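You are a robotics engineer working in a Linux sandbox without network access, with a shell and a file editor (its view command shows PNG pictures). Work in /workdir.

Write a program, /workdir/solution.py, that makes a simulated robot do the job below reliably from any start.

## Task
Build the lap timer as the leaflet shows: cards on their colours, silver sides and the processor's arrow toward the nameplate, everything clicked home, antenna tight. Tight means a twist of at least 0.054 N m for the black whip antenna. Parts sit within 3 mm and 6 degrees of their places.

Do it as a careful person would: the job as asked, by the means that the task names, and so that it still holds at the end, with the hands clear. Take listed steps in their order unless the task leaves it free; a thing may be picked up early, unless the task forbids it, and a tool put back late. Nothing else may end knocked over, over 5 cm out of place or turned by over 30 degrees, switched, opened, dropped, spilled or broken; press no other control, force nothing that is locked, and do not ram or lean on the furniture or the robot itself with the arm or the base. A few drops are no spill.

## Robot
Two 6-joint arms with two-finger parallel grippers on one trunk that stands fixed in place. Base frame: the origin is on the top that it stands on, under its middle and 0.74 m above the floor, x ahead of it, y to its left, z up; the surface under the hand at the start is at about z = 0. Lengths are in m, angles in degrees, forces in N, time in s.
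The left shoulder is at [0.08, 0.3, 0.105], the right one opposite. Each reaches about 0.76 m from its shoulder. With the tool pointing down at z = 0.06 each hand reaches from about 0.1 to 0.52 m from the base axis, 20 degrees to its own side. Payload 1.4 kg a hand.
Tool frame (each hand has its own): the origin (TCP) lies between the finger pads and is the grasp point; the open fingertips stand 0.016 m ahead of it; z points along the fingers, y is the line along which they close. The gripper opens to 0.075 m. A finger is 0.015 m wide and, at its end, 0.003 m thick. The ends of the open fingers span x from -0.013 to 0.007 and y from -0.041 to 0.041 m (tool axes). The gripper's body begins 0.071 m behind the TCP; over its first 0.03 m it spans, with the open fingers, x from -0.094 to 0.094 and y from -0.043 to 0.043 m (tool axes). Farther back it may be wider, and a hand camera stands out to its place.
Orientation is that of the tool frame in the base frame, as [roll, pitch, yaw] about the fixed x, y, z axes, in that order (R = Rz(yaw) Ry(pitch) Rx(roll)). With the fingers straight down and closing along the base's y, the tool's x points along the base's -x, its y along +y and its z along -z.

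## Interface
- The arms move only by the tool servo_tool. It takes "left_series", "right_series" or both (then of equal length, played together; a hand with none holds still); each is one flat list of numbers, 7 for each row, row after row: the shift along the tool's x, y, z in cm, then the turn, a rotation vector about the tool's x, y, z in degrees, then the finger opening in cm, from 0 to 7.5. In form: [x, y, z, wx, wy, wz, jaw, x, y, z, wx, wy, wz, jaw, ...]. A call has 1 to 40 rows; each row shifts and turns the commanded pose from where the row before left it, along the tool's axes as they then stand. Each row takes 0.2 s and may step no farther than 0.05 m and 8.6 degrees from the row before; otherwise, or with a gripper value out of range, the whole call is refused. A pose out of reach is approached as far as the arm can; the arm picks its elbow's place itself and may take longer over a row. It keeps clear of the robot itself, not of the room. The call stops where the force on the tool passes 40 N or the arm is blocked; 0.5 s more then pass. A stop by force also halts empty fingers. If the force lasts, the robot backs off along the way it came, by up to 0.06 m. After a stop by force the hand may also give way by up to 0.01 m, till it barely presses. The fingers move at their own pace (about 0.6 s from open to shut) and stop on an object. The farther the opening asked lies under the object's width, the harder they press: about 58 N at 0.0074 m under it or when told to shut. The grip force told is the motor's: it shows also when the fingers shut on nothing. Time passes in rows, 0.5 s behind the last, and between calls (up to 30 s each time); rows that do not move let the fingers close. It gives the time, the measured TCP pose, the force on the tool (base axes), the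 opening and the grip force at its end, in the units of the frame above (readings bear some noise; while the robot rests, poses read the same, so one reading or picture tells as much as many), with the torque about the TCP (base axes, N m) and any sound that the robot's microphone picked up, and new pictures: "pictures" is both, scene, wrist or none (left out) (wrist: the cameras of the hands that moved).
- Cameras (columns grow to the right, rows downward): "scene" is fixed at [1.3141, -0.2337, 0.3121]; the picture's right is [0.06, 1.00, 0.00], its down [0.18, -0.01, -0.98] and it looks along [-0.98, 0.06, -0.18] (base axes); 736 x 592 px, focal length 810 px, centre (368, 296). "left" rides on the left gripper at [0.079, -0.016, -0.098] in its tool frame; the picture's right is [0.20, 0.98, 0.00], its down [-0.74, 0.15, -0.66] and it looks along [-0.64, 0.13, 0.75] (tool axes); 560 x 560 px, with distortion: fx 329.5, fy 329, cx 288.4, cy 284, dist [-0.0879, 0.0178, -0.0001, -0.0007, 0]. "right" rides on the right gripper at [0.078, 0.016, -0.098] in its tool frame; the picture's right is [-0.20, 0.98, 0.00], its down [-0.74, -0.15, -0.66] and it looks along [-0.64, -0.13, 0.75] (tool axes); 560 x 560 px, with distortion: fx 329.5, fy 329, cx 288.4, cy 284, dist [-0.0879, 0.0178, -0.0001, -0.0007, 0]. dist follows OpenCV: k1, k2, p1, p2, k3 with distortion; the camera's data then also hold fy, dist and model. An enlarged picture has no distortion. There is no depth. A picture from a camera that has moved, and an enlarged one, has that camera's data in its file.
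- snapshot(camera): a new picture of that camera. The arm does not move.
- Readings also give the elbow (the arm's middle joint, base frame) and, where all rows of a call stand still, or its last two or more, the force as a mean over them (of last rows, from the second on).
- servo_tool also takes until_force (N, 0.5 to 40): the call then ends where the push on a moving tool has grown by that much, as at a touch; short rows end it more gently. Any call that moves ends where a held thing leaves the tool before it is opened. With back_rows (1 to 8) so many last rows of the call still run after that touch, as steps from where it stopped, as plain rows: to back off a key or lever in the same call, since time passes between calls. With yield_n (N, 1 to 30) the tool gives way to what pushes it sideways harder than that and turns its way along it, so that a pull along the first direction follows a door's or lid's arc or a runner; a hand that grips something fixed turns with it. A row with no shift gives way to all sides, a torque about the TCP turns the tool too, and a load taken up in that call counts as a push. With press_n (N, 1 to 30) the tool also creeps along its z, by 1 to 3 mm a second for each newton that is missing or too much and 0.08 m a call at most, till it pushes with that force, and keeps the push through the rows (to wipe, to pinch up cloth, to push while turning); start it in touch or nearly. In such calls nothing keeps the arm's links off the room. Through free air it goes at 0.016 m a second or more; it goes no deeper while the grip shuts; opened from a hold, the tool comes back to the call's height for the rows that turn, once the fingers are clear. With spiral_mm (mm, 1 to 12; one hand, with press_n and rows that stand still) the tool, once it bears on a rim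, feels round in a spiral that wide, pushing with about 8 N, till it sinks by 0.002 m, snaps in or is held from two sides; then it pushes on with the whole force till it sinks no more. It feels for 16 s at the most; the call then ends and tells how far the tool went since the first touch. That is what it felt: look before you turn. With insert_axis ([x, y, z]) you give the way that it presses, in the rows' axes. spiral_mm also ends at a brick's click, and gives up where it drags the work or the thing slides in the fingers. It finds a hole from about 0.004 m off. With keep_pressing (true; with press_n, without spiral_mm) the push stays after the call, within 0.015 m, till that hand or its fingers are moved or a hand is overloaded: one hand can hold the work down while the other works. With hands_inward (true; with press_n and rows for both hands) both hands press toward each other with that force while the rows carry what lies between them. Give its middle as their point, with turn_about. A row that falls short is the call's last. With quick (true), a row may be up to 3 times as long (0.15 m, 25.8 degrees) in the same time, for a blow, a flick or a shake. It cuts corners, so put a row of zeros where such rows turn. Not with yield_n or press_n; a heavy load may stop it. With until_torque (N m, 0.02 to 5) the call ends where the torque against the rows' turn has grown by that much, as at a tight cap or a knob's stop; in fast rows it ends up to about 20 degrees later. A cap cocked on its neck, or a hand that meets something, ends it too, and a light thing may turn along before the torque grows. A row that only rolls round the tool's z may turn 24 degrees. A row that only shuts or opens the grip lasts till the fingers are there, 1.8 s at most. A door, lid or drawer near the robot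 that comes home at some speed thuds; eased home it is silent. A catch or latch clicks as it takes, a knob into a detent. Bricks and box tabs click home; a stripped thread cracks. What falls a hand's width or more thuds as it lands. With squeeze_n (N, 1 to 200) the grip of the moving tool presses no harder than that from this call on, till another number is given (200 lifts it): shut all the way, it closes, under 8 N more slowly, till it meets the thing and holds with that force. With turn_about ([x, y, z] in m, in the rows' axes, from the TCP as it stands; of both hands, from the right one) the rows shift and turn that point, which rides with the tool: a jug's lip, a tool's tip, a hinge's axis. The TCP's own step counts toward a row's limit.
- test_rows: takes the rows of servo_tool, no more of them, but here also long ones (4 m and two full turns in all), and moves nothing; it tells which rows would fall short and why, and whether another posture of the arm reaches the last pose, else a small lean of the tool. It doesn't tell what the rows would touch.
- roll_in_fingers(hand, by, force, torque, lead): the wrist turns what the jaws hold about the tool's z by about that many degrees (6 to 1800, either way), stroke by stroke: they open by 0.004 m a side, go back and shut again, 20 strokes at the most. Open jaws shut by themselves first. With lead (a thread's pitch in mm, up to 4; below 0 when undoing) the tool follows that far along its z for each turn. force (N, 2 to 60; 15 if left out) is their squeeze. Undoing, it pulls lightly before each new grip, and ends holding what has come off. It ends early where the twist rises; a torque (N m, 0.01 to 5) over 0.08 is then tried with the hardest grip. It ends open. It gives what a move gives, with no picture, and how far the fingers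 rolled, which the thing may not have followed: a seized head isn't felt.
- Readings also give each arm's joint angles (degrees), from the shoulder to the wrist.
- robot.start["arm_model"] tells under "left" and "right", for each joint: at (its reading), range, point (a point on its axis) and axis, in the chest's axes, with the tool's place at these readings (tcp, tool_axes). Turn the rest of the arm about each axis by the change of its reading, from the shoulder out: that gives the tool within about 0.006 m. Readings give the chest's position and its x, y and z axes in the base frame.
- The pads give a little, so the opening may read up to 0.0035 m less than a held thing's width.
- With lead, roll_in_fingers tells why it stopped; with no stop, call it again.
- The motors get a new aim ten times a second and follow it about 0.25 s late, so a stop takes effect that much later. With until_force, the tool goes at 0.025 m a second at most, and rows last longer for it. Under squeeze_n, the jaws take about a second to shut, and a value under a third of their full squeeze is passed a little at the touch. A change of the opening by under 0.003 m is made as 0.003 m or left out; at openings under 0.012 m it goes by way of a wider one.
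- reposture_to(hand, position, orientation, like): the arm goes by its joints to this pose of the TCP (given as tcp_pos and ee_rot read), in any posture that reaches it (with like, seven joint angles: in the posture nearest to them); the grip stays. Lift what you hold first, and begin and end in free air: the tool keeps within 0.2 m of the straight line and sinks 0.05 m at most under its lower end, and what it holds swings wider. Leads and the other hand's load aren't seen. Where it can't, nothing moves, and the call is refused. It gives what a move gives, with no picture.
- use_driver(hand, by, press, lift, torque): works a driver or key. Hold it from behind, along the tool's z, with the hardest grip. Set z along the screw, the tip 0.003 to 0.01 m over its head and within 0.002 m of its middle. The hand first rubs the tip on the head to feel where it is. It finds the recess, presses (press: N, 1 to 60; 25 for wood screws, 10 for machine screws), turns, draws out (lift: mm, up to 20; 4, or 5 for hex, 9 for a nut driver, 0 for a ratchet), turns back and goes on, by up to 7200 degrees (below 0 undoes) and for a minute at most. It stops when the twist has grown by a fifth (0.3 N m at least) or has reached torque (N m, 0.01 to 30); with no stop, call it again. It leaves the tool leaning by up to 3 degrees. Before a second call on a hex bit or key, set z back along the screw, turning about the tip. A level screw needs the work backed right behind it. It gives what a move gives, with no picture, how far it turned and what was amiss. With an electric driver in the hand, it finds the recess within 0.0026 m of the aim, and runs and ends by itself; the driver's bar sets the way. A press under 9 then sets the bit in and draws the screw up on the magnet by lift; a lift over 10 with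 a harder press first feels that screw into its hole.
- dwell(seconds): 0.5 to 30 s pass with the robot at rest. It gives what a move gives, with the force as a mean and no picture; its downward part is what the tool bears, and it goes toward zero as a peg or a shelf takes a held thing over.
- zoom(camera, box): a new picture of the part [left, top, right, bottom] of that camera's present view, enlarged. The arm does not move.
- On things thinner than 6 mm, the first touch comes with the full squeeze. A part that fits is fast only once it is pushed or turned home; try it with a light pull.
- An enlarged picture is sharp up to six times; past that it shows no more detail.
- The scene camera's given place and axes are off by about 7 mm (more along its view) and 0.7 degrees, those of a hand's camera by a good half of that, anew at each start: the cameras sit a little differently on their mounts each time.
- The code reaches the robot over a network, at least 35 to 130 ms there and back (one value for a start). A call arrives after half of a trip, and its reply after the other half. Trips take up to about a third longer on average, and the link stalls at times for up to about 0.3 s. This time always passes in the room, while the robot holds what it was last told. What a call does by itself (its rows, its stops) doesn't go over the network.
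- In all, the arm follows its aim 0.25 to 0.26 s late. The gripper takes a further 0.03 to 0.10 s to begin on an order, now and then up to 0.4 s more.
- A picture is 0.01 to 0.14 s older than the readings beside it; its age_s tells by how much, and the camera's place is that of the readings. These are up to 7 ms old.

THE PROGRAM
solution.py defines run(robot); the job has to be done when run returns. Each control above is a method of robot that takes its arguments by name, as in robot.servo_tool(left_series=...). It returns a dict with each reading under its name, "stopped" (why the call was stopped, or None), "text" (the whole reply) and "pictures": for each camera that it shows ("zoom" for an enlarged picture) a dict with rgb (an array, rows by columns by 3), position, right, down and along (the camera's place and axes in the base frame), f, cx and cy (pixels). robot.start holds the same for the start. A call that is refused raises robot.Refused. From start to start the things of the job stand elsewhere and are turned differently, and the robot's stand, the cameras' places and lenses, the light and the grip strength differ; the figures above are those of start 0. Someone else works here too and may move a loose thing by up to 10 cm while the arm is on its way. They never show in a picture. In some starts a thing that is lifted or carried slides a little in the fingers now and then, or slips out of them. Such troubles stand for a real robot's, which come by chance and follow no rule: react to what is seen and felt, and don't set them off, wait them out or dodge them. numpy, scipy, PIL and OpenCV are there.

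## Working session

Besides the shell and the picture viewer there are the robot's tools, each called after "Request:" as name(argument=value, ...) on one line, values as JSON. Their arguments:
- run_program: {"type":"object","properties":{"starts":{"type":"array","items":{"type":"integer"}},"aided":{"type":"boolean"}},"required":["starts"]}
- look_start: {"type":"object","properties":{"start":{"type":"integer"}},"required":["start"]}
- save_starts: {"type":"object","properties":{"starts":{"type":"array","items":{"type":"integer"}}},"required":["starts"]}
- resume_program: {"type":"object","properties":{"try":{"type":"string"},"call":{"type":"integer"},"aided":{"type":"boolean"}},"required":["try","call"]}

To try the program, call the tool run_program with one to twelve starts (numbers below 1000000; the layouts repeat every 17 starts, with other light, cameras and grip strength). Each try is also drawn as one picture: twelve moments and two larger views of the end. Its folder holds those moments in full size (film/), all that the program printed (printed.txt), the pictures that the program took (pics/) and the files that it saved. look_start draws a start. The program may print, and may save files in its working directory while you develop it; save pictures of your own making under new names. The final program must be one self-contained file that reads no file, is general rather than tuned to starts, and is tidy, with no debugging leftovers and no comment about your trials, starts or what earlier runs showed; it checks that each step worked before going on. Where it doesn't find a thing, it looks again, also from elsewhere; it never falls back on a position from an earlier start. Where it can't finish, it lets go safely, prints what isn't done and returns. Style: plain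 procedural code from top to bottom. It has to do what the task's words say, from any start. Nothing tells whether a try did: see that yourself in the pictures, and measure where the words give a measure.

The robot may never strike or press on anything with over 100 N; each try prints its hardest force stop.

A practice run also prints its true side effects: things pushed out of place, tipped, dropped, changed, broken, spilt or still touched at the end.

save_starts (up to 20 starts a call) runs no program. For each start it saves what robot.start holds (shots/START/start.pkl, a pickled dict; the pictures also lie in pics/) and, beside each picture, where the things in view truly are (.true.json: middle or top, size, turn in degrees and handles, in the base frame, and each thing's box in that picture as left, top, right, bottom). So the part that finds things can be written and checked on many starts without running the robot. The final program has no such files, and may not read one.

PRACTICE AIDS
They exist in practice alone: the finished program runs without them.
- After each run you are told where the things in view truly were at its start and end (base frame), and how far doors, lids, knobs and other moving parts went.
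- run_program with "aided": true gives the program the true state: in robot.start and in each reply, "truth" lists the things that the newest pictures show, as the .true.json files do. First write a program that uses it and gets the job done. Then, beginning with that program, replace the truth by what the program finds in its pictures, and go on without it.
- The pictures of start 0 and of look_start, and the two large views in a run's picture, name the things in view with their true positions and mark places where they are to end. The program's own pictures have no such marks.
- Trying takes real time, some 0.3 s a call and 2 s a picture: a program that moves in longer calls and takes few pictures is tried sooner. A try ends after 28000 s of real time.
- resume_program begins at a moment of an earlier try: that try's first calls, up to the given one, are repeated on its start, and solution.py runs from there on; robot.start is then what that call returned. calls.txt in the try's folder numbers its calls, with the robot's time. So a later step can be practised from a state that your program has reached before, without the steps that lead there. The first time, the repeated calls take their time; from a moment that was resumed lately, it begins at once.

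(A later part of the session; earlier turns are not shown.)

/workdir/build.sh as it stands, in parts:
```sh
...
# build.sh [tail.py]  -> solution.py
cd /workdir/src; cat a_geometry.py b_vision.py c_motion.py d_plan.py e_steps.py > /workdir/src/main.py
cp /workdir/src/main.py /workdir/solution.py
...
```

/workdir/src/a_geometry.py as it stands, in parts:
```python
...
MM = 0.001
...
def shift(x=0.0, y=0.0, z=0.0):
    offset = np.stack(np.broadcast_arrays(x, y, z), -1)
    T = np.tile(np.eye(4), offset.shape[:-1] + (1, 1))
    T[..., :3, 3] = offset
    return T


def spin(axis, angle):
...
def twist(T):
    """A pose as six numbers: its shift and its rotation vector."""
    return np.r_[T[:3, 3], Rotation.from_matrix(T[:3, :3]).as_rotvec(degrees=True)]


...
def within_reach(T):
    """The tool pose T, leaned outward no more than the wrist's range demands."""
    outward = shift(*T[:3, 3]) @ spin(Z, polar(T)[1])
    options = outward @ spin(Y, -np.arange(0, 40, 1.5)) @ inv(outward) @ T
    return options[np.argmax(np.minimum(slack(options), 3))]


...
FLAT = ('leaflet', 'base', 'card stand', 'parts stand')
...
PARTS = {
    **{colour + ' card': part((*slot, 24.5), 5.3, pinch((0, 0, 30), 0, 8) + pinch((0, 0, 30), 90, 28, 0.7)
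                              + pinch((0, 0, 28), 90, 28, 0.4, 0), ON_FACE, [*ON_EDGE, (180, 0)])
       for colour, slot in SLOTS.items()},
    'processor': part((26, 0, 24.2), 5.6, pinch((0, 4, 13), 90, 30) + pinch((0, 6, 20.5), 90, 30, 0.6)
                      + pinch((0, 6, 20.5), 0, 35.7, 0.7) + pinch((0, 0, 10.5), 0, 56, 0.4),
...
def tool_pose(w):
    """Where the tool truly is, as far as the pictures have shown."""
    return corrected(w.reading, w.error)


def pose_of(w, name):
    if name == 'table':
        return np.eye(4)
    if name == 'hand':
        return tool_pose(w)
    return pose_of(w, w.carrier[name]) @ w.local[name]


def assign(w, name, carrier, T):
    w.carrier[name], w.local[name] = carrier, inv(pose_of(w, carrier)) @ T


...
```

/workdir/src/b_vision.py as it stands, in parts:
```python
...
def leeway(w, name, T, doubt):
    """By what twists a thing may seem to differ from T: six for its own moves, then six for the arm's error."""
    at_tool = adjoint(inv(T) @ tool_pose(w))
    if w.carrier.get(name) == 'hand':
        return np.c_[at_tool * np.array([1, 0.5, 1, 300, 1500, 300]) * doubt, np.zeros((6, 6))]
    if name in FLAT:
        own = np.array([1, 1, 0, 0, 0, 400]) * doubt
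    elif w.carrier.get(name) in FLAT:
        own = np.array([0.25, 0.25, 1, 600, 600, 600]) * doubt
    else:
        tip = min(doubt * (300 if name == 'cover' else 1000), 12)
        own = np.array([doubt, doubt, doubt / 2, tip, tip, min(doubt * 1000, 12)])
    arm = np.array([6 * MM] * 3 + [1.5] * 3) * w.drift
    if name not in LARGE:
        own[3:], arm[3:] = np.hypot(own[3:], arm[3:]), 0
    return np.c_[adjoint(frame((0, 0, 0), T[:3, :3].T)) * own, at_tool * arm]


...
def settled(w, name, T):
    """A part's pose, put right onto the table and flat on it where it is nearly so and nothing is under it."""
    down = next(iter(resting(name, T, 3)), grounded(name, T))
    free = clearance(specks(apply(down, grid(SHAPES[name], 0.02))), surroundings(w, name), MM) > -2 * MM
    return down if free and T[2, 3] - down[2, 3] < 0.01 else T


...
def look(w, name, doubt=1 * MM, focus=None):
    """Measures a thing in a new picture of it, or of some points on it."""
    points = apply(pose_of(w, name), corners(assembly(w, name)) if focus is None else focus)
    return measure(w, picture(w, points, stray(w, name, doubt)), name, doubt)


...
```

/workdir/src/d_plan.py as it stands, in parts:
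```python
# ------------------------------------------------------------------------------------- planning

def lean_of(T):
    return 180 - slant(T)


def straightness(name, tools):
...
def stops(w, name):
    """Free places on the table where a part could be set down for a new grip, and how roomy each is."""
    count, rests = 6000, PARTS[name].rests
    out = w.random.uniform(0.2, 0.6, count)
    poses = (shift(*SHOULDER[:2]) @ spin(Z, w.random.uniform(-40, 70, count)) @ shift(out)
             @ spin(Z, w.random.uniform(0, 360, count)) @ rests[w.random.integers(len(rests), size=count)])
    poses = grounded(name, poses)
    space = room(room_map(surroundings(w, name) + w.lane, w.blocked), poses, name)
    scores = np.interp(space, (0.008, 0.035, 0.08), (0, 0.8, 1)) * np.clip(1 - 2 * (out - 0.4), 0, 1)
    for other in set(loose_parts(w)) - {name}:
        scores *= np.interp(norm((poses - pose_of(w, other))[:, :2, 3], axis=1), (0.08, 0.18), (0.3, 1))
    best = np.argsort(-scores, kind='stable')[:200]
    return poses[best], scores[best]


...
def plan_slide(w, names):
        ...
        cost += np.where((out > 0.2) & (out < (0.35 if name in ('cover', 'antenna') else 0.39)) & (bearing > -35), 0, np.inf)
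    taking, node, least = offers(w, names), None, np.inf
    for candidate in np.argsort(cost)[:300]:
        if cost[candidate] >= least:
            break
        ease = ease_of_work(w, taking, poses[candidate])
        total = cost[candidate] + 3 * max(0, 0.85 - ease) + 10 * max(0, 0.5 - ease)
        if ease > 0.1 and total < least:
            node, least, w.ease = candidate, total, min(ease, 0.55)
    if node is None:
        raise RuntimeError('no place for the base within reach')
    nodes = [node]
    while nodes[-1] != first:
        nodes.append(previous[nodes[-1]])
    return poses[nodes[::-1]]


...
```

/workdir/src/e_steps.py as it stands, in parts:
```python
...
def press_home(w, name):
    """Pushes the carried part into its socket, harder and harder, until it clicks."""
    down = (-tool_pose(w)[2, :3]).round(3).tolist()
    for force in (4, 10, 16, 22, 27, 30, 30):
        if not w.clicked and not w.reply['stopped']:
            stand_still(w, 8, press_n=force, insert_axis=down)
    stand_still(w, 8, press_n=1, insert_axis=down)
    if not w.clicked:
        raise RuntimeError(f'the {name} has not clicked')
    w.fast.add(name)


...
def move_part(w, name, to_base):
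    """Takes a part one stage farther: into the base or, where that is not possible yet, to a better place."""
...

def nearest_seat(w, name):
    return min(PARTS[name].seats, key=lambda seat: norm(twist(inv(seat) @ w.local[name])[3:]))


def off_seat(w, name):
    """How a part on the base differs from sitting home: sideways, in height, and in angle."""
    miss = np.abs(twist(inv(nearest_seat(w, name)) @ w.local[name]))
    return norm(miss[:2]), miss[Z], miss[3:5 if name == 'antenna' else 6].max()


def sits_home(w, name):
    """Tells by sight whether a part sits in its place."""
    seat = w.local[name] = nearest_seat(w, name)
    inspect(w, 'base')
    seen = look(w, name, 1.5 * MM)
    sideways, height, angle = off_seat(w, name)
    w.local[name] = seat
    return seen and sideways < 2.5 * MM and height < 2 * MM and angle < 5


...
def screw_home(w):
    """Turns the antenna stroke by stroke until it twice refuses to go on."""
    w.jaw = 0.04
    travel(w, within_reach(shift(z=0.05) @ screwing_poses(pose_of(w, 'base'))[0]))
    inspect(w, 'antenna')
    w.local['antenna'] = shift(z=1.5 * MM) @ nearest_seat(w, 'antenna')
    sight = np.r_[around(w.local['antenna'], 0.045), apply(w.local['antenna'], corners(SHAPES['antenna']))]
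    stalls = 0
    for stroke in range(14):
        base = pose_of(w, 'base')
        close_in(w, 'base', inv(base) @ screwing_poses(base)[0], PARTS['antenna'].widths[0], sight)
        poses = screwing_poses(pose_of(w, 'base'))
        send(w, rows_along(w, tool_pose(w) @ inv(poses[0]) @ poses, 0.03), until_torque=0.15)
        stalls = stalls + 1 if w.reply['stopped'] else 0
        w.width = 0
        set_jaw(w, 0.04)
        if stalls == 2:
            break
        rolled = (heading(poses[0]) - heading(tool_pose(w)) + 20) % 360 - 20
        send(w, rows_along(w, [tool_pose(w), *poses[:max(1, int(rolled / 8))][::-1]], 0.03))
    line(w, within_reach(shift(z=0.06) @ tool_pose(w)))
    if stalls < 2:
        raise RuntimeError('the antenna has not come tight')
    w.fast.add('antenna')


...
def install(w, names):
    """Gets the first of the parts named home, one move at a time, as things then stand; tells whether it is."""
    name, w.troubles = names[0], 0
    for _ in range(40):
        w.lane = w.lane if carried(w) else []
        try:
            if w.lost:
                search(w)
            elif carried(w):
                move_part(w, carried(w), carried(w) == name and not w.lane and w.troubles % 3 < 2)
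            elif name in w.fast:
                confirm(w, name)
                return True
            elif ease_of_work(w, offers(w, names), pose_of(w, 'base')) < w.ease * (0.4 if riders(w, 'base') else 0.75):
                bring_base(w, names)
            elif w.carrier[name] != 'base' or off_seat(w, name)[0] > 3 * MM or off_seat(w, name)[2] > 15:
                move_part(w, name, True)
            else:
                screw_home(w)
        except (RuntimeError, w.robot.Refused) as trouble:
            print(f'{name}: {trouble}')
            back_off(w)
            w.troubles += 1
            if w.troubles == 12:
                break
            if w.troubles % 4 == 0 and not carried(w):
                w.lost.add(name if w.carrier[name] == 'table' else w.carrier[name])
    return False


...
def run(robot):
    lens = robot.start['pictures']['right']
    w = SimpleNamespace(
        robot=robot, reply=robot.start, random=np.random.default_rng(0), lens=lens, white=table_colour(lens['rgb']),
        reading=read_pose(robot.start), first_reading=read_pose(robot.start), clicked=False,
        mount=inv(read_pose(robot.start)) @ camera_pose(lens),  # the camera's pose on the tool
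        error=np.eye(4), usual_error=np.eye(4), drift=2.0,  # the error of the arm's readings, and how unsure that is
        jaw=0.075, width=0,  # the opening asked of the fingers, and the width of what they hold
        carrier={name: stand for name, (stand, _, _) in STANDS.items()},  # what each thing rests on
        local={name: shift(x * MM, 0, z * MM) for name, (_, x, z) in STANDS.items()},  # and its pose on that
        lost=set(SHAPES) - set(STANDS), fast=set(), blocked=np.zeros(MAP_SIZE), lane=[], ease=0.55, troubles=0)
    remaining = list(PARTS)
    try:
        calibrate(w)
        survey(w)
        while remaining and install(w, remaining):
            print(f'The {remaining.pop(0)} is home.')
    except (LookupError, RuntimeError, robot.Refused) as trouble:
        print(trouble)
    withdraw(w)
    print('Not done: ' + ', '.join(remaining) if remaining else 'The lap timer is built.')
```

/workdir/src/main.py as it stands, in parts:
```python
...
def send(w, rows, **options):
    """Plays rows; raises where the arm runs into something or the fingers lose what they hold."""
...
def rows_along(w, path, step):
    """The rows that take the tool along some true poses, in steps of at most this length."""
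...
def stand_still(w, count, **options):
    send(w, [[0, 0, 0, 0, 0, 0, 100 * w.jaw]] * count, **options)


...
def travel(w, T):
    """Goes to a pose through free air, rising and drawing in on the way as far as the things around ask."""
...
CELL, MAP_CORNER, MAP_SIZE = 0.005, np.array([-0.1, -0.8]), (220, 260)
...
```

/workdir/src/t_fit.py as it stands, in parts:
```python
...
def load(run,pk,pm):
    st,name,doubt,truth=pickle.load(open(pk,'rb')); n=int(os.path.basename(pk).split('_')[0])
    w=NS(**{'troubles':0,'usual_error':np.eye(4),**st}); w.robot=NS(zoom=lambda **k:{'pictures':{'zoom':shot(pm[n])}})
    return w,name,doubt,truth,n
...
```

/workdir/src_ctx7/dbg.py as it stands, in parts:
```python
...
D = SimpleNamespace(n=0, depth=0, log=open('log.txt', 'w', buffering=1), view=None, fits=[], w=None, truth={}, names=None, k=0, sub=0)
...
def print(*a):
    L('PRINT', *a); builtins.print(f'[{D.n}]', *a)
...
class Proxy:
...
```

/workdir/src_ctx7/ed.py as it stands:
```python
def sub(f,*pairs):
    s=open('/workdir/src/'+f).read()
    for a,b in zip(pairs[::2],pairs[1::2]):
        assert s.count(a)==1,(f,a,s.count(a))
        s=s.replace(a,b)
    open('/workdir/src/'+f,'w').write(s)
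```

```bash
cd /workdir/src; PYTHONPATH=. python3 - <<'E'
from ed import sub
sub('b_vision.py','''    if name in FLAT:
        return shift(*np.outer(''','''    if name in FLAT or w.carrier[name] in FLAT and name != 'antenna':
        return shift(*np.outer(''',
'''    """A part's pose, put right onto the table and flat on it where it is nearly so and nothing is under it."""''',
'''    """A part's pose, put right onto the table where nothing is under it, and flat where it is nearly so."""''',
"return down if free and T[2, 3] - down[2, 3] < 0.01 else T","return down if free else T")
sub('d_plan.py',"(0.008, 0.035, 0.08), (0, 0.8, 1))","(0.012, 0.05, 0.08), (0, 0.8, 1))",
'''    if node is None:
        raise''','''    if node is None:
        w.ease = 0
        raise''')
sub('e_steps.py','''    """Pushes the carried part into its socket, harder and harder, until it clicks."""
    down = (-tool_pose(w)[2, :3]).round(3).tolist()
    for force in (4, 10, 16, 22, 27, 30, 30):
        if not w.clicked and not w.reply['stopped']:
            stand_still(w, 8, press_n=force, insert_axis=down)
''','''    """Pushes the carried part into its socket, harder and harder and at last with a wiggle, until it clicks."""
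    down = (-tool_pose(w)[2, :3]).round(3).tolist()
    circle = np.r_[[(0, 0)], spin(Z, np.arange(0, 360, 52))[:, :2, 0], [(0, 0)]]
    for force, wiggle in ((4, 0), (10, 0), (16, 0), (22, 0), (26, 2), (29, 3), (30, 4), (30, 4)):
        if not w.clicked and not w.reply['stopped']:
            send(w, rows_along(w, shift(*circle.T * wiggle * MM) @ tool_pose(w), 0.01), press_n=force, insert_axis=down)
''',
'''def nearest_seat(w, name):
    return min(PARTS[name].seats, key=lambda seat: norm(twist(inv(seat) @ w.local[name])[3:]))


def off_seat(w, name):
    """How a part on the base differs from sitting home: sideways, in height, and in angle."""
    miss = np.abs(twist(inv(nearest_seat(w, name)) @ w.local[name]))
    return norm(miss[:2]), miss[Z], miss[3:5 if name == 'antenna' else 6].max()
''','''def from_seat(w, name, seat):
    return np.abs(twist(inv(pose_of(w, 'base') @ seat) @ pose_of(w, name)))


def nearest_seat(w, name):
    return min(PARTS[name].seats, key=lambda seat: norm(from_seat(w, name, seat)[3:]))


def is_seated(w, name, sideways, height, angle):
    """Whether a part is believed to be that near to sitting home."""
    miss = from_seat(w, name, nearest_seat(w, name))
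    return norm(miss[:2]) < sideways and miss[Z] < height and miss[3:5 if name == 'antenna' else 6].max() < angle
''',
'''    seen = look(w, name, 1.5 * MM)
    sideways, height, angle = off_seat(w, name)
    w.local[name] = seat
    return seen and sideways < 2.5 * MM and height < 2 * MM and angle < 5
''','''    home = look(w, name, 1.5 * MM) and is_seated(w, name, 2.5 * MM, 2 * MM, 5)
    w.local[name] = seat
    return home
''',
'''    w.jaw = 0.04
    travel(w, within_reach(shift(z=0.05) @ screwing''','''    w.jaw = 0.04
    assign(w, 'antenna', 'base', pose_of(w, 'antenna'))
    travel(w, within_reach(shift(z=0.05) @ screwing''',
'''            elif w.carrier[name] != 'base' or off_seat(w, name)[0] > 3 * MM or off_seat(w, name)[2] > 15:
                move_part(w, name, True)
            else:
                screw_home(w)
''','''            elif name == 'antenna' and is_seated(w, name, 4 * MM, 0.01, 15):
                screw_home(w)
            else:
                move_part(w, name, True)
''',
'''                w.lost.add(name if w.carrier[name] == 'table' else w.carrier[name])
''','''                w.lost |= {name, w.carrier[name]} - w.fast - {'table'}
                w.ease = FAIR_EASE
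''',"lane=[], ease=0.55,","lane=[], ease=FAIR_EASE,")
sub('d_plan.py',"min(ease, 0.55)","min(ease, FAIR_EASE)",'''planning

def lean_of''','''planning

FAIR_EASE = 0.55


def lean_of''')
E
cat > probe.py <<'E'
def run(robot):
    robot = Proxy(robot)
    g = robot.start['right_finger_gap']
    D.n, name = (277, 'processor') if g > 0.02 else (412, 'cover')
    state, _, _, D.truth = pickle.load(open(f'/workdir/runs/032_start52/st/{D.n}_{name}.pkl', 'rb'))
    w = SimpleNamespace(**state, robot=robot); w.reply = {**w.reply, **robot.start, 'stopped': None}; w.blocked = np.zeros(MAP_SIZE)
    try: press_home(w, name)
    except RuntimeError as e: print(e)
    builtins.print(open('log.txt').read())
E
../build.sh dbg.py probe.py
```

```text
1683 /workdir/solution.py
```

Request:
resume_program(try="032_start52", call=277, aided=true)

```text
start 52: the program ran to its end; ended at 319 s after 4 calls; force stops 0; side effects: lt cpu is still touched; picture: runs/033_start52/film.png
truly, at the start (base frame, m): timer base middle [0.567, -0.139, 0.015], turned 69.0 degrees; red receiver card middle [0.216, -0.172, 0.025], turned 11.0 degrees; blue receiver card middle [0.314, -0.154, 0.025], turned 11.0 degrees; green receiver card middle [0.265, -0.163, 0.025], turned 11.0 degrees; yellow receiver card middle [0.167, -0.181, 0.025], turned 11.0 degrees; purple processor board middle [0.355, -0.043, 0.014], turned -40.0 degrees; clear cover middle [0.808, -0.15, 0.035], turned -23.0 degrees; orange log stick middle [0.26, 0.0, 0.03], turned -1.0 degrees; black whip antenna middle [0.197, 0.001, 0.059], turned 89.0 degrees; leaflet middle [0.51, 0.166, 0.133], turned 1.0 degrees; receiver stand middle [0.24, -0.167, 0.007], turned 11.0 degrees; small parts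 stand middle [0.265, 0.0, 0.009], turned -1.0 degrees
truly, at the end (base frame, m): timer base middle [0.383, -0.298, 0.015], turned 70.0 degrees; red receiver card middle [0.341, -0.357, 0.042], turned 70.0 degrees; blue receiver card middle [0.357, -0.314, 0.042], turned 70.0 degrees; green receiver card middle [0.377, -0.37, 0.042], turned 70.0 degrees; yellow receiver card middle [0.392, -0.328, 0.042], turned 70.0 degrees; purple processor board middle [0.392, -0.274, 0.035], turned 70.0 degrees; clear cover middle [0.808, -0.15, 0.035], turned -23.0 degrees; orange log stick middle [0.26, 0.0, 0.03], turned -1.0 degrees; black whip antenna middle [0.197, 0.001, 0.059], turned 89.0 degrees; leaflet middle [0.51, 0.166, 0.133], turned 1.0 degrees; receiver stand middle [0.239, -0.168, 0.007], turned 11.0 degrees; small parts stand middle [0.265, 0.0, 0.009], turned -1.0 degrees; hex driver middle [0.126, 0.48, 0.009], turned -179.0 degrees; hex driver middle [0.126, 0.52, 0.009], turned 180.0 degrees; hex driver middle [0.126, 0.56, 0.009], turned 180.0 degrees
>press_home processor 
  #278 t312 8r [0. 0. 0. 0. 0. 0.] j0 {'press_n': 4, 'insert_axis': [0.395, 0.008, 0.919]} -> (386,-273,52 h-109 s156) g35.0 F[ 0.4 -0.4  4.2] Mz0.00 sl35  
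  #279 t315 8r [0. 0. 0. 0. 0. 0.] j0 {'press_n': 10, 'insert_axis': [0.395, 0.008, 0.919]} -> (386,-273,51 h-109 s155) g35.0 F[ 1.2 -1.  10.4] Mz0.06 sl36  
  #280 t317 8r [0. 0. 0. 0. 0. 0.] j0 {'press_n': 16, 'insert_axis': [0.395, 0.008, 0.919]} -> (386,-273,51 h-109 s155) g35.0 F[-0.5 -1.1 15.5] Mz0.25 sl37 snap 
  #281 t319 8r [0 0 0 0 0 0] j0 {'press_n': 1, 'insert_axis': [0.395, 0.008, 0.919]} -> (386,-273,51 h-109 s155) g35.0 F[-2.8 -0.9  6.6] Mz0.15 sl36
```

```bash
cd /workdir; ls; cat build.sh; wc -l src/*.py; cat src/a_geometry.py
```

```text
build.sh
dev
inh.py
lg.sh
mont.py
pics
pr.py
runs
shots
solution.py
src
src_ctx5
src_ctx6
src_ctx7
start0
tab.py
#!/bin/bash
# build.sh [tail.py]  -> solution.py
cd /workdir/src; cat a_geometry.py b_vision.py c_motion.py d_plan.py e_steps.py > /workdir/src/main.py
cp /workdir/src/main.py /workdir/solution.py
for t in "$@"; do cat /workdir/src/$t >> /workdir/solution.py; done
python3 -c "import ast;ast.parse(open('/workdir/solution.py').read())"; wc -l /workdir/solution.py
   383 src/a_geometry.py
   372 src/b_vision.py
   211 src/c_motion.py
   206 src/d_plan.py
   151 src/dbg.py
   351 src/e_steps.py
     6 src/ed.py
  1523 src/main.py
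     9 src/probe.py
    20 src/t_cal.py
    13 src/t_click.py
    16 src/t_cmp.py
    15 src/t_cover.py
    29 src/t_dims.py
    28 src/t_find.py
    58 src/t_fit.py
    10 src/t_map.py
    84 src/t_plan.py
    45 src/t_survey.py
     6 src/t_when.py
    16 src/t_wire.py
  3552 total
"""Builds the lap timer with the right arm, guided by the camera on its hand.

Lengths are in m and angles in degrees; only the tables of shapes are written in mm.
A pose is a 4x4 matrix, and most helpers take whole arrays of poses.
All that the program knows about the robot and the table is kept in the namespace `w`.
A step that finds something amiss raises RuntimeError and is then taken up again.
"""
from itertools import product
from types import SimpleNamespace

import cv2
import numpy as np
from numpy.linalg import inv, norm
from scipy import ndimage, sparse
from scipy.sparse.csgraph import dijkstra
from scipy.spatial import ConvexHull
from scipy.spatial.transform import Rotation

X, Y, Z = range(3)
MM = 0.001


# ---------------------------------------------------------------------------------------- poses

def shift(x=0.0, y=0.0, z=0.0):
    offset = np.stack(np.broadcast_arrays(x, y, z), -1)
    T = np.tile(np.eye(4), offset.shape[:-1] + (1, 1))
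    T[..., :3, 3] = offset
    return T


def spin(axis, angle):
    angle = np.radians(angle)
    T = shift(np.zeros(angle.shape))
    i, j = (axis + 1) % 3, (axis + 2) % 3
    T[..., i, i] = T[..., j, j] = np.cos(angle)
    T[..., j, i], T[..., i, j] = np.sin(angle), -np.sin(angle)
    return T


def frame(position, axes):
    T = shift(*position)
    T[:3, :3] = axes
    return T


def apply(T, points):
    return points @ T[..., :3, :3].swapaxes(-1, -2) + T[..., None, :3, 3]


def twist(T):
    """A pose as six numbers: its shift and its rotation vector."""
    return np.r_[T[:3, 3], Rotation.from_matrix(T[:3, :3]).as_rotvec(degrees=True)]


def untwist(x):
    return frame(x[:3], Rotation.from_rotvec(x[3:], degrees=True).as_matrix())


def adjoint(T):
    """Carries small twists from the frame T into the frame in which T is given."""
    R = T[:3, :3]
    return np.block([[R, np.radians(np.cross(T[:3, 3], R.T).T)], [np.zeros((3, 3)), R]])


def heading(T):
    return np.degrees(np.arctan2(T[..., 1, 0], T[..., 0, 0]))


def slant(T):
    """How far a pose's z axis leans from upright."""
    return np.degrees(np.arccos(np.clip(T[..., 2, 2], -1, 1)))


def level(T):
    return shift(T[0, 3], T[1, 3]) @ spin(Z, heading(T))


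# ------------------------------------------------------------------------------------------ arm

SHOULDER = np.array([0.06, -0.3, 0.105])
REACH_OUT, UPPER_ARM, FOREARM, CRANK, WRIST = 0.02, 0.264, 0.2523, 13.77, 0.074
TOOL = shift(0.044, 0, 0.1663)
LOWEST = np.array([-148, -88, 26, -88, 2, -118])
HIGHEST = np.array([173, 118, 175, 88, 178, 118])


def links(q):
    """The frames of the elbow, the wrist and the tool at the joint angles q."""
    q = np.moveaxis(q, -1, 0)
    shoulder = shift(*SHOULDER) @ spin(Z, q[0]) @ shift(REACH_OUT) @ spin(Y, q[1])
    elbow = shoulder @ shift(z=UPPER_ARM) @ spin(Y, q[2] - CRANK)
    wrist = elbow @ shift(z=FOREARM) @ spin(Y, q[3] + CRANK)
    return elbow, wrist, wrist @ shift(z=WRIST) @ spin(X, q[4] - 90) @ spin(Z, q[5]) @ TOOL


def tool_at(q):
    return links(q)[2]


def joints(T):
    """The joint angles for a tool pose; out of reach, the elbow comes out straight."""
    x, y, z = np.moveaxis((T @ inv(TOOL))[..., :3, 3] - SHOULDER, -1, 0)
    pan = np.arctan2(y, x)
    R = spin(Z, -np.degrees(pan)) @ T
    pitch = np.arctan2(R[..., 0, 2], R[..., 2, 2]) % (2 * np.pi)
    out, up = np.hypot(x, y) - REACH_OUT - WRIST * np.sin(pitch), z - WRIST * np.cos(pitch)
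    bend = np.arccos(np.clip((out**2 + up**2 - UPPER_ARM**2 - FOREARM**2) / (2 * UPPER_ARM * FOREARM), -1, 1))
    lift = np.arctan2(out, up) - np.arctan2(FOREARM * np.sin(bend), UPPER_ARM + FOREARM * np.cos(bend))
    q = [pan, lift, bend, pitch - lift - bend,
         np.arccos(np.clip(R[..., 1, 2], -1, 1)), np.arctan2(R[..., 1, 0], R[..., 1, 1])]
    return np.degrees(np.stack(q, -1)) + (0, 0, CRANK, -CRANK, 0, 0)


def slack(T):
    """How many degrees the joints keep from their limits at a tool pose."""
    q = joints(T)
    return np.minimum(q - LOWEST, HIGHEST - q).min(-1)


def polar(T):
    """Distance and bearing of a pose from the shoulder, seen from above."""
    x, y = T[..., 0, 3] - SHOULDER[0], T[..., 1, 3] - SHOULDER[1]
    return np.hypot(x, y), np.degrees(np.arctan2(y, x))


def downward(yaw, lean=0):
    """The tool pointing down, its fingers leaning toward the direction yaw."""
    return spin(Z, yaw) @ spin(Y, 180 - np.asarray(lean))


def within_reach(T):
    """The tool pose T, leaned outward no more than the wrist's range demands."""
    outward = shift(*T[:3, 3]) @ spin(Z, polar(T)[1])
    options = outward @ spin(Y, -np.arange(0, 40, 1.5)) @ inv(outward) @ T
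    return options[np.argmax(np.minimum(slack(options), 3))]


# --------------------------------------------------------------------------------------- shapes

def solid(corners, paint):
    points = np.array(corners, float) * MM
    return SimpleNamespace(points=points, planes=np.unique(ConvexHull(points).equations.round(7), axis=0), paint=paint)


def block(centre, size, heights, paint, bevel=0.0):
    centre, half = np.array([*centre, np.mean(heights)]), np.array([*size, np.ptp(heights)]) / 2
    return solid([centre + (half - cut) * sign
                  for sign in product((-1, 1), repeat=3) for cut in bevel * (1 - np.eye(3))], paint)


def cone(centre, radii, heights, paint, sides=16):
    angles = np.arange(sides) * 2 * np.pi / sides
    return solid([(centre[0] + r * np.sin(a), centre[1] + r * np.cos(a), z)
                  for r, z in zip(radii, heights) for a in angles], paint)


def decal(corners, height, paint):
    return solid([(x, y, z) for x, y in corners for z in (height - 0.02, height + 0.03)], paint)


def patch(centre, size, height, paint):
    return decal(centre + np.array(list(product((-0.5, 0.5), repeat=2))) * size, height, paint)


def moved(T, solids):
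    back = inv(T)
    return [SimpleNamespace(points=apply(T, s.points), planes=s.planes @ back, paint=s.paint) for s in solids]


def corners(solids):
    return np.vstack([s.points for s in solids])


def middle(name, T):
    return apply(T, corners(SHAPES[name])).mean(-2)


def grounded(name, T):
    """A pose, raised or lowered until the thing touches the table."""
    return shift(z=-apply(T, corners(SHAPES[name]))[..., 2].min(-1)) @ T


def grid(solids, step):
    """Points that fill the box around some solids."""
    low, high = corners(solids).min(0), corners(solids).max(0)
    return np.array(list(product(*(np.linspace(a, b, int((b - a) / step) + 2) for a, b in zip(low, high)))))


def card(colour):
    return [block((0, 1.9), (27.75, 4), (6.3, 31), colour, 0.3), block((0, 0), (27.85, 8), (30.2, 36), colour, 0.5),
            block((0, -2.05), (25.9, 3.9), (6.3, 28.9), 'silver'), block((0, 0), (21, 2), (0, 6.3), 'silver')]


def hand_shape(opening):
    """The fingers' four sections on either side, from the tips up, and then the gripper's body."""
    cuts = [(16, -5.1, 5.3, 0.3, 3), (6.2, -12.8, 5.75, -0.1, 4.5), (-12, -28.7, 6.35, 0.6, 7.3),
            (-25, -40, 6.35, 1.2, 13), (-45, -94, 6.35, 3, 27), (-62, -94, 8, 3, 40)]
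    fingers = [solid([(x, side * (opening / MM / 2 + y), z) for z, back, front, inner, outer in pair
                      for x, y in ((back, inner), (back, inner + 2), (front, inner), (front, outer))], 'hidden')
               for pair in zip(cuts, cuts[1:]) for side in (-1, 1)]
    return fingers + [block((-42, 0), (104, 96), (-160, -60), 'hidden')]


# Each thing's frame lies at the middle of its foot. The base has its nameplate toward -y and the
# antenna toward +x; a part that sits right in it is turned the same way.
SLOTS = {'red': (-70, 19), 'blue': (-24, 19), 'yellow': (-24, -19), 'green': (-70, -19)}
PORT, STUD = (81.1, -26.05), (81.1, 24.1)
LEAFLET_FACE = shift(0, -0.0965) @ spin(X, 60)
SHAPES = {
    'base': [
        *(patch((x, y - 1.55), (38.1, 25.15), 23, colour) for colour, (x, y) in SLOTS.items()),
        *(block(slot, (29.6, 9.6), (23, 29.8), 'black') for slot in SLOTS.values()),
        block((0, 0), (210, 100), (0, 15.6), 'grey', 1.9),
        solid([(-23 + i * (71.5 - cut), j * (40.5 - cut), z) for i, j in product((-1, 1), repeat=2)
               for cut, z in ((0, 15.6), (0, 19.85), (2.5, 23))], 'dark'),
        block((26, 0), (13.2, 50), (23, 29.8), 'black'), decal([(18.9, -31), (33.3, -31), (26.1, -37.1)], 23, 'white'),
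        *(patch((26.1 + side * 16.3, 0), (0.64, 59.6), 23, 'white') for side in (-1, 1)),
        *(patch((26.1, side * 29.8), (32.6, 0.64), 23, 'white') for side in (-1, 1)),
        block(PORT, (18.4, 11), (15.6, 26), 'black'),
        cone(STUD, (3.3, 3.3), (15.6, 24.5), 'yellow'), cone(STUD, (5.75, 5.75), (15.6, 18.2), 'yellow', 6)],
    'card stand': [block((0, 0), (200, 40), (0, 6), 'dark', 1.2),
                   *(block((x, 0), (31, 10.6), (6, 12.6), 'black') for x in (-75, -25, 25, 75))],
    'parts stand': [block((0, 0), (200, 66), (0, 6.1), 'dark', 1.2), block((-5, 0), (19.5, 12.2), (6.1, 18), 'black'),
                    block((58, 0), (13.6, 51.5), (6.1, 12.9), 'black')],
    'leaflet': [
        *moved(LEAFLET_FACE, [
            *(patch((119 + 0.69 * x, 48 + 0.69 * y), (27, 18), 0.2, colour)
              for colour, (x, y) in zip(SLOTS, ((-91, 19), (-46, 19), (-46, -19), (-91, -19)))),
            patch((103, 48.5), (144, 69), 0.1, 'dark'),
            decal([(-159, 47), (-140, 74), (-42, 42), (-55, 12)], 0.1, 'dark'),
            decal([(-196, 218), (-183, 245), (-104, 222), (-115, 197)], 0.1, 'dark')]),
        solid([(x, y, z) for x in (-210, 210) for y, z in ((-96.5, 0), (56.5, 265), (96.5, 0))], 'white')],
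    **{colour + ' card': card(colour) for colour in SLOTS},
    'processor': [block((0, 0), (29.8, 56), (5.9, 10.1), 'purple', 0.2), block((0, 6), (30, 35.7), (10.1, 20), 'black'),
                  decal([(-8.2, -15), (8.2, -15), (0, -26.4)], 10.1, 'white'), block((0, 0), (4.6, 44), (0, 5.9), 'black')],
    'cover': [block((0, 0), (55.3, 13.2), (50.9, 70.1), 'teal', 1.9), block((0, 0), (148.9, 88.2), (0, 50.9), 'clear'),
              *(block((0, side * 44.8), (152.5, 0.7), (0, 5.4), 'rim') for side in (-1, 1)),
              *(block((side * 75.9, 0), (0.7, 90.3), (0, 5.4), 'rim') for side in (-1, 1))],
    'log stick': [block((0, 0), (17.5, 8.8), (11.5, 45), 'orange', 1.15), block((0, 0), (12, 4.5), (0, 11.5), 'silver')],
    'antenna': [cone((0, 0), (5.56, 3.9), (20.3, 106), 'black'), cone((0, 0), (8.05, 8.05), (0, 20.3), 'black')]}
FLAT = ('leaflet', 'base', 'card stand', 'parts stand')
LARGE = (*FLAT, 'cover')  # only these tell by how much the arm's readings are turned
STANDS = {'green card': ('card stand', 25, 7), 'red card': ('card stand', -25, 7), 'blue card': ('card stand', 75, 7),
          'yellow card': ('card stand', -75, 7), 'log stick': ('parts stand', -5, 7), 'antenna': ('parts stand', -68, 6)}
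MAST_AND_SHOULDER = [cone((0, 0), (55, 40), (0, 100), 'hidden'), cone(SHOULDER[:2] / MM, (70, 70), (0, 120), 'hidden'),
                     *moved(shift(z=0.09) @ spin(Y, -15), [cone((0, 0), (28, 28), (0, 600), 'hidden')])]
IDLE_HAND = [block((0, 0), (210, 100), (-260, 20), 'hidden')]


def pinch(point, yaw, width, merit=1.0, bite=6, steepest=180):
    """Grasps that close on a point along the direction yaw, at all leans, with the tips `bite` beyond the point.

    Each is the tool's pose on the thing, the thing's width there, and how true a hold it gives.
    """
    return [(shift(*np.array(point) * MM) @ downward(yaw + flip, lean) @ shift(z=(bite - 16) * MM), width * MM, merit)
            for flip, lean in product((0, 180), np.arange(-steepest, steepest + 1, 7.5))]


def part(seat, entry, pinches, rests, falls=(), turns=(0,), spare=16):
    """entry: how deep it goes in; rests: how it may be laid on the table, as turns about x and y; falls: how else it may
    come to lie; turns: how it may be turned in its seat; spare: how much wider than the part the fingers open."""
    grasps, widths, merits = map(np.array, zip(*pinches))
    lies = np.array([spin(X, a) @ spin(Y, b) for a, b in (*rests, *falls)])
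    return SimpleNamespace(seats=shift(*np.array(seat) * MM) @ spin(Z, turns), entry=entry * MM, grasps=grasps, widths=widths,
                           merits=merits, rests=lies[:len(rests)], lies=lies, spare=spare * MM)


# The parts, in the leaflet's order.
ON_FACE, ON_EDGE = [(90, 0), (-90, 0)], [(0, 90), (0, -90)]
PARTS = {
    **{colour + ' card': part((*slot, 24.5), 5.3, pinch((0, 0, 30), 0, 8) + pinch((0, 0, 30), 90, 28, 0.7)
                              + pinch((0, 0, 28), 90, 28, 0.4, 0), ON_FACE, [*ON_EDGE, (180, 0)])
       for colour, slot in SLOTS.items()},
    'processor': part((26, 0, 24.2), 5.6, pinch((0, 4, 13), 90, 30) + pinch((0, 6, 20.5), 90, 30, 0.6)
                      + pinch((0, 6, 20.5), 0, 35.7, 0.7) + pinch((0, 0, 10.5), 0, 56, 0.4),
                      [(0, 0), *ON_EDGE, (180, 0)], [(0, 25), (0, -25)]),
    'cover': part((-23, 0, 15.6), 7.4, pinch((0, 0, 62), 0, 13.3) + pinch((0, 0, 62), 90, 55.3, 0.7),
                  [(0, 0)], ON_FACE, (0, 180)),
    'log stick': part((*PORT, 17.7), 8.3, pinch((0, 0, 39), 0, 8.8) + pinch((0, 0, 39), 90, 17.5, 0.7)
                      + pinch((0, 0, 36), 90, 17.5, 0.4, 0), ON_FACE, ON_EDGE),
    'antenna': part((*STUD, 19.5), 7.5, [grasp for yaw in (0, 45, 90, 135) for grasp in pinch((0, 0, 56), yaw, 9.6)]
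                    + pinch((0, 0, 56), 90, 9.6, 0.5, 2.5), [(92.8, 0)], (), np.arange(0, 360, 30), 36)}
BASE_GRASPS, BASE_WIDTHS, _ = map(np.array, zip(*(
    grasp for *point, yaw, width in
    [(26, 0, 30.5, 90, 13.2), (26, 0, 30.5, 0, 50), (*PORT, 25, 0, 11), (-23, 0, 78, 0, 13.3), (-23, 0, 78, 90, 55.3),
     *((*slot, z, yaw, width) for z in (30.5, 31.7) for slot in SLOTS.values() for yaw, width in ((0, 9.6), (90, 29.6)))]
    for grasp in pinch(point, yaw, width, steepest=60))))

# The hand as balls (x, y, z, radius); those of a finger move out with the opening.
FINGER = [(x, r, z, r) for z, r, row in (
    (14, 2, (-3, 3)), (9, 2.5, (-8, -2, 3)), (3, 3, (-12, -5, 2)), (-5, 4, (-19, -9, 1)), (-14, 5, (-26, -13, 0)),
    (-25, 8, (-34, -17, -1)), (-37, 12, (-60, -40, -20, -3)), (-52, 18, (-82, -56, -30, -6))) for x in row]
BODY = [*((x, y, -85, 36) for x in (-68, -20) for y in (-22, 22)), (-44, 0, -125, 52), (-44, 0, -170, 50),
        (87, 18, -108, 26), (45, 10, -112, 28)]
BALLS = np.array(FINGER + [(x, -y, z, r) for x, y, z, r in FINGER] + BODY) * MM
SPREAD = np.outer(np.repeat([0.5, -0.5, 0], [len(FINGER), len(FINGER), len(BODY)]), (0, 1, 0, 0))


def placed(T, balls):
    centres = apply(T, balls[..., :3])
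    return np.concatenate([centres, np.broadcast_to(balls[..., 3:], centres.shape[:-1] + (1,))], -1)


def specks(points):
    return np.c_[points, np.zeros(len(points))]


def hand_balls(T, opening):
    return placed(T, BALLS + np.asarray(opening)[..., None, None] * SPREAD)


def forearm_balls(q):
    return placed(links(q)[0], np.array([(0, 0, share * FOREARM, 0.04) for share in (0.1, 0.4, 0.7, 1)]))


def clearance(balls, solids, enough):
    """The least distance of each set of balls from the solids, told up to `enough`."""
    flat = balls.reshape(-1, 4)
    gaps = np.full(len(flat), enough)
    low, high = (flat[:, :3] - flat[:, 3:] - enough).T.copy(), (flat[:, :3] + flat[:, 3:] + enough).T.copy()
    for s in solids:
        near = np.flatnonzero(((low < s.points.max(0)[:, None]) & (high > s.points.min(0)[:, None])).all(0))
        distance = (flat[near, :3] @ s.planes[:, :3].T + s.planes[:, 3]).max(1) - flat[near, 3]
        gaps[near] = np.minimum(gaps[near], distance)
    return gaps.reshape(balls.shape[:-1]).min(-1)


def headroom(balls):
    """The least height of each set of balls over the table."""
    return (balls[..., 2] - balls[..., 3]).min(-1)


# -------------------------------------------------------------------------- what is known so far

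def read_pose(reply, hand='right'):
    return frame(reply[hand + '_tcp_pos'], Rotation.from_euler('xyz', reply[hand + '_ee_rot'], degrees=True).as_matrix())


def unrolled(T):
    """The frame of the arm's last link before the roll; in it, the readings' error changes least."""
    return T @ shift(-TOOL[0, 3]) @ spin(Z, -joints(T)[..., 5])


def corrected(T, error):
    link = unrolled(T)
    return link @ error @ inv(link) @ T


def tool_pose(w):
    """Where the tool truly is, as far as the pictures have shown."""
    return corrected(w.reading, w.error)


def pose_of(w, name):
    if name == 'table':
        return np.eye(4)
    if name == 'hand':
        return tool_pose(w)
    return pose_of(w, w.carrier[name]) @ w.local[name]


def assign(w, name, carrier, T):
    w.carrier[name], w.local[name] = carrier, inv(pose_of(w, carrier)) @ T


def riders(w, name):
    return [other for other, carrier in w.carrier.items() if carrier == name]


def assembly(w, name):
    """A thing with all that it carries, in its own frame."""
    return SHAPES[name] + [s for rider in riders(w, name) for s in moved(w.local[rider], SHAPES[rider])]


def surroundings(w, *left_out):
    """All that has been found, but for the things named and what they carry."""
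    names = [name for name, carrier in w.carrier.items()
             if name not in left_out and carrier not in left_out and (carrier in w.carrier or carrier not in FLAT)]
    return (MAST_AND_SHOULDER + moved(read_pose(w.reply, 'left'), IDLE_HAND)
            + [s for name in names for s in moved(pose_of(w, name), SHAPES[name])])
```

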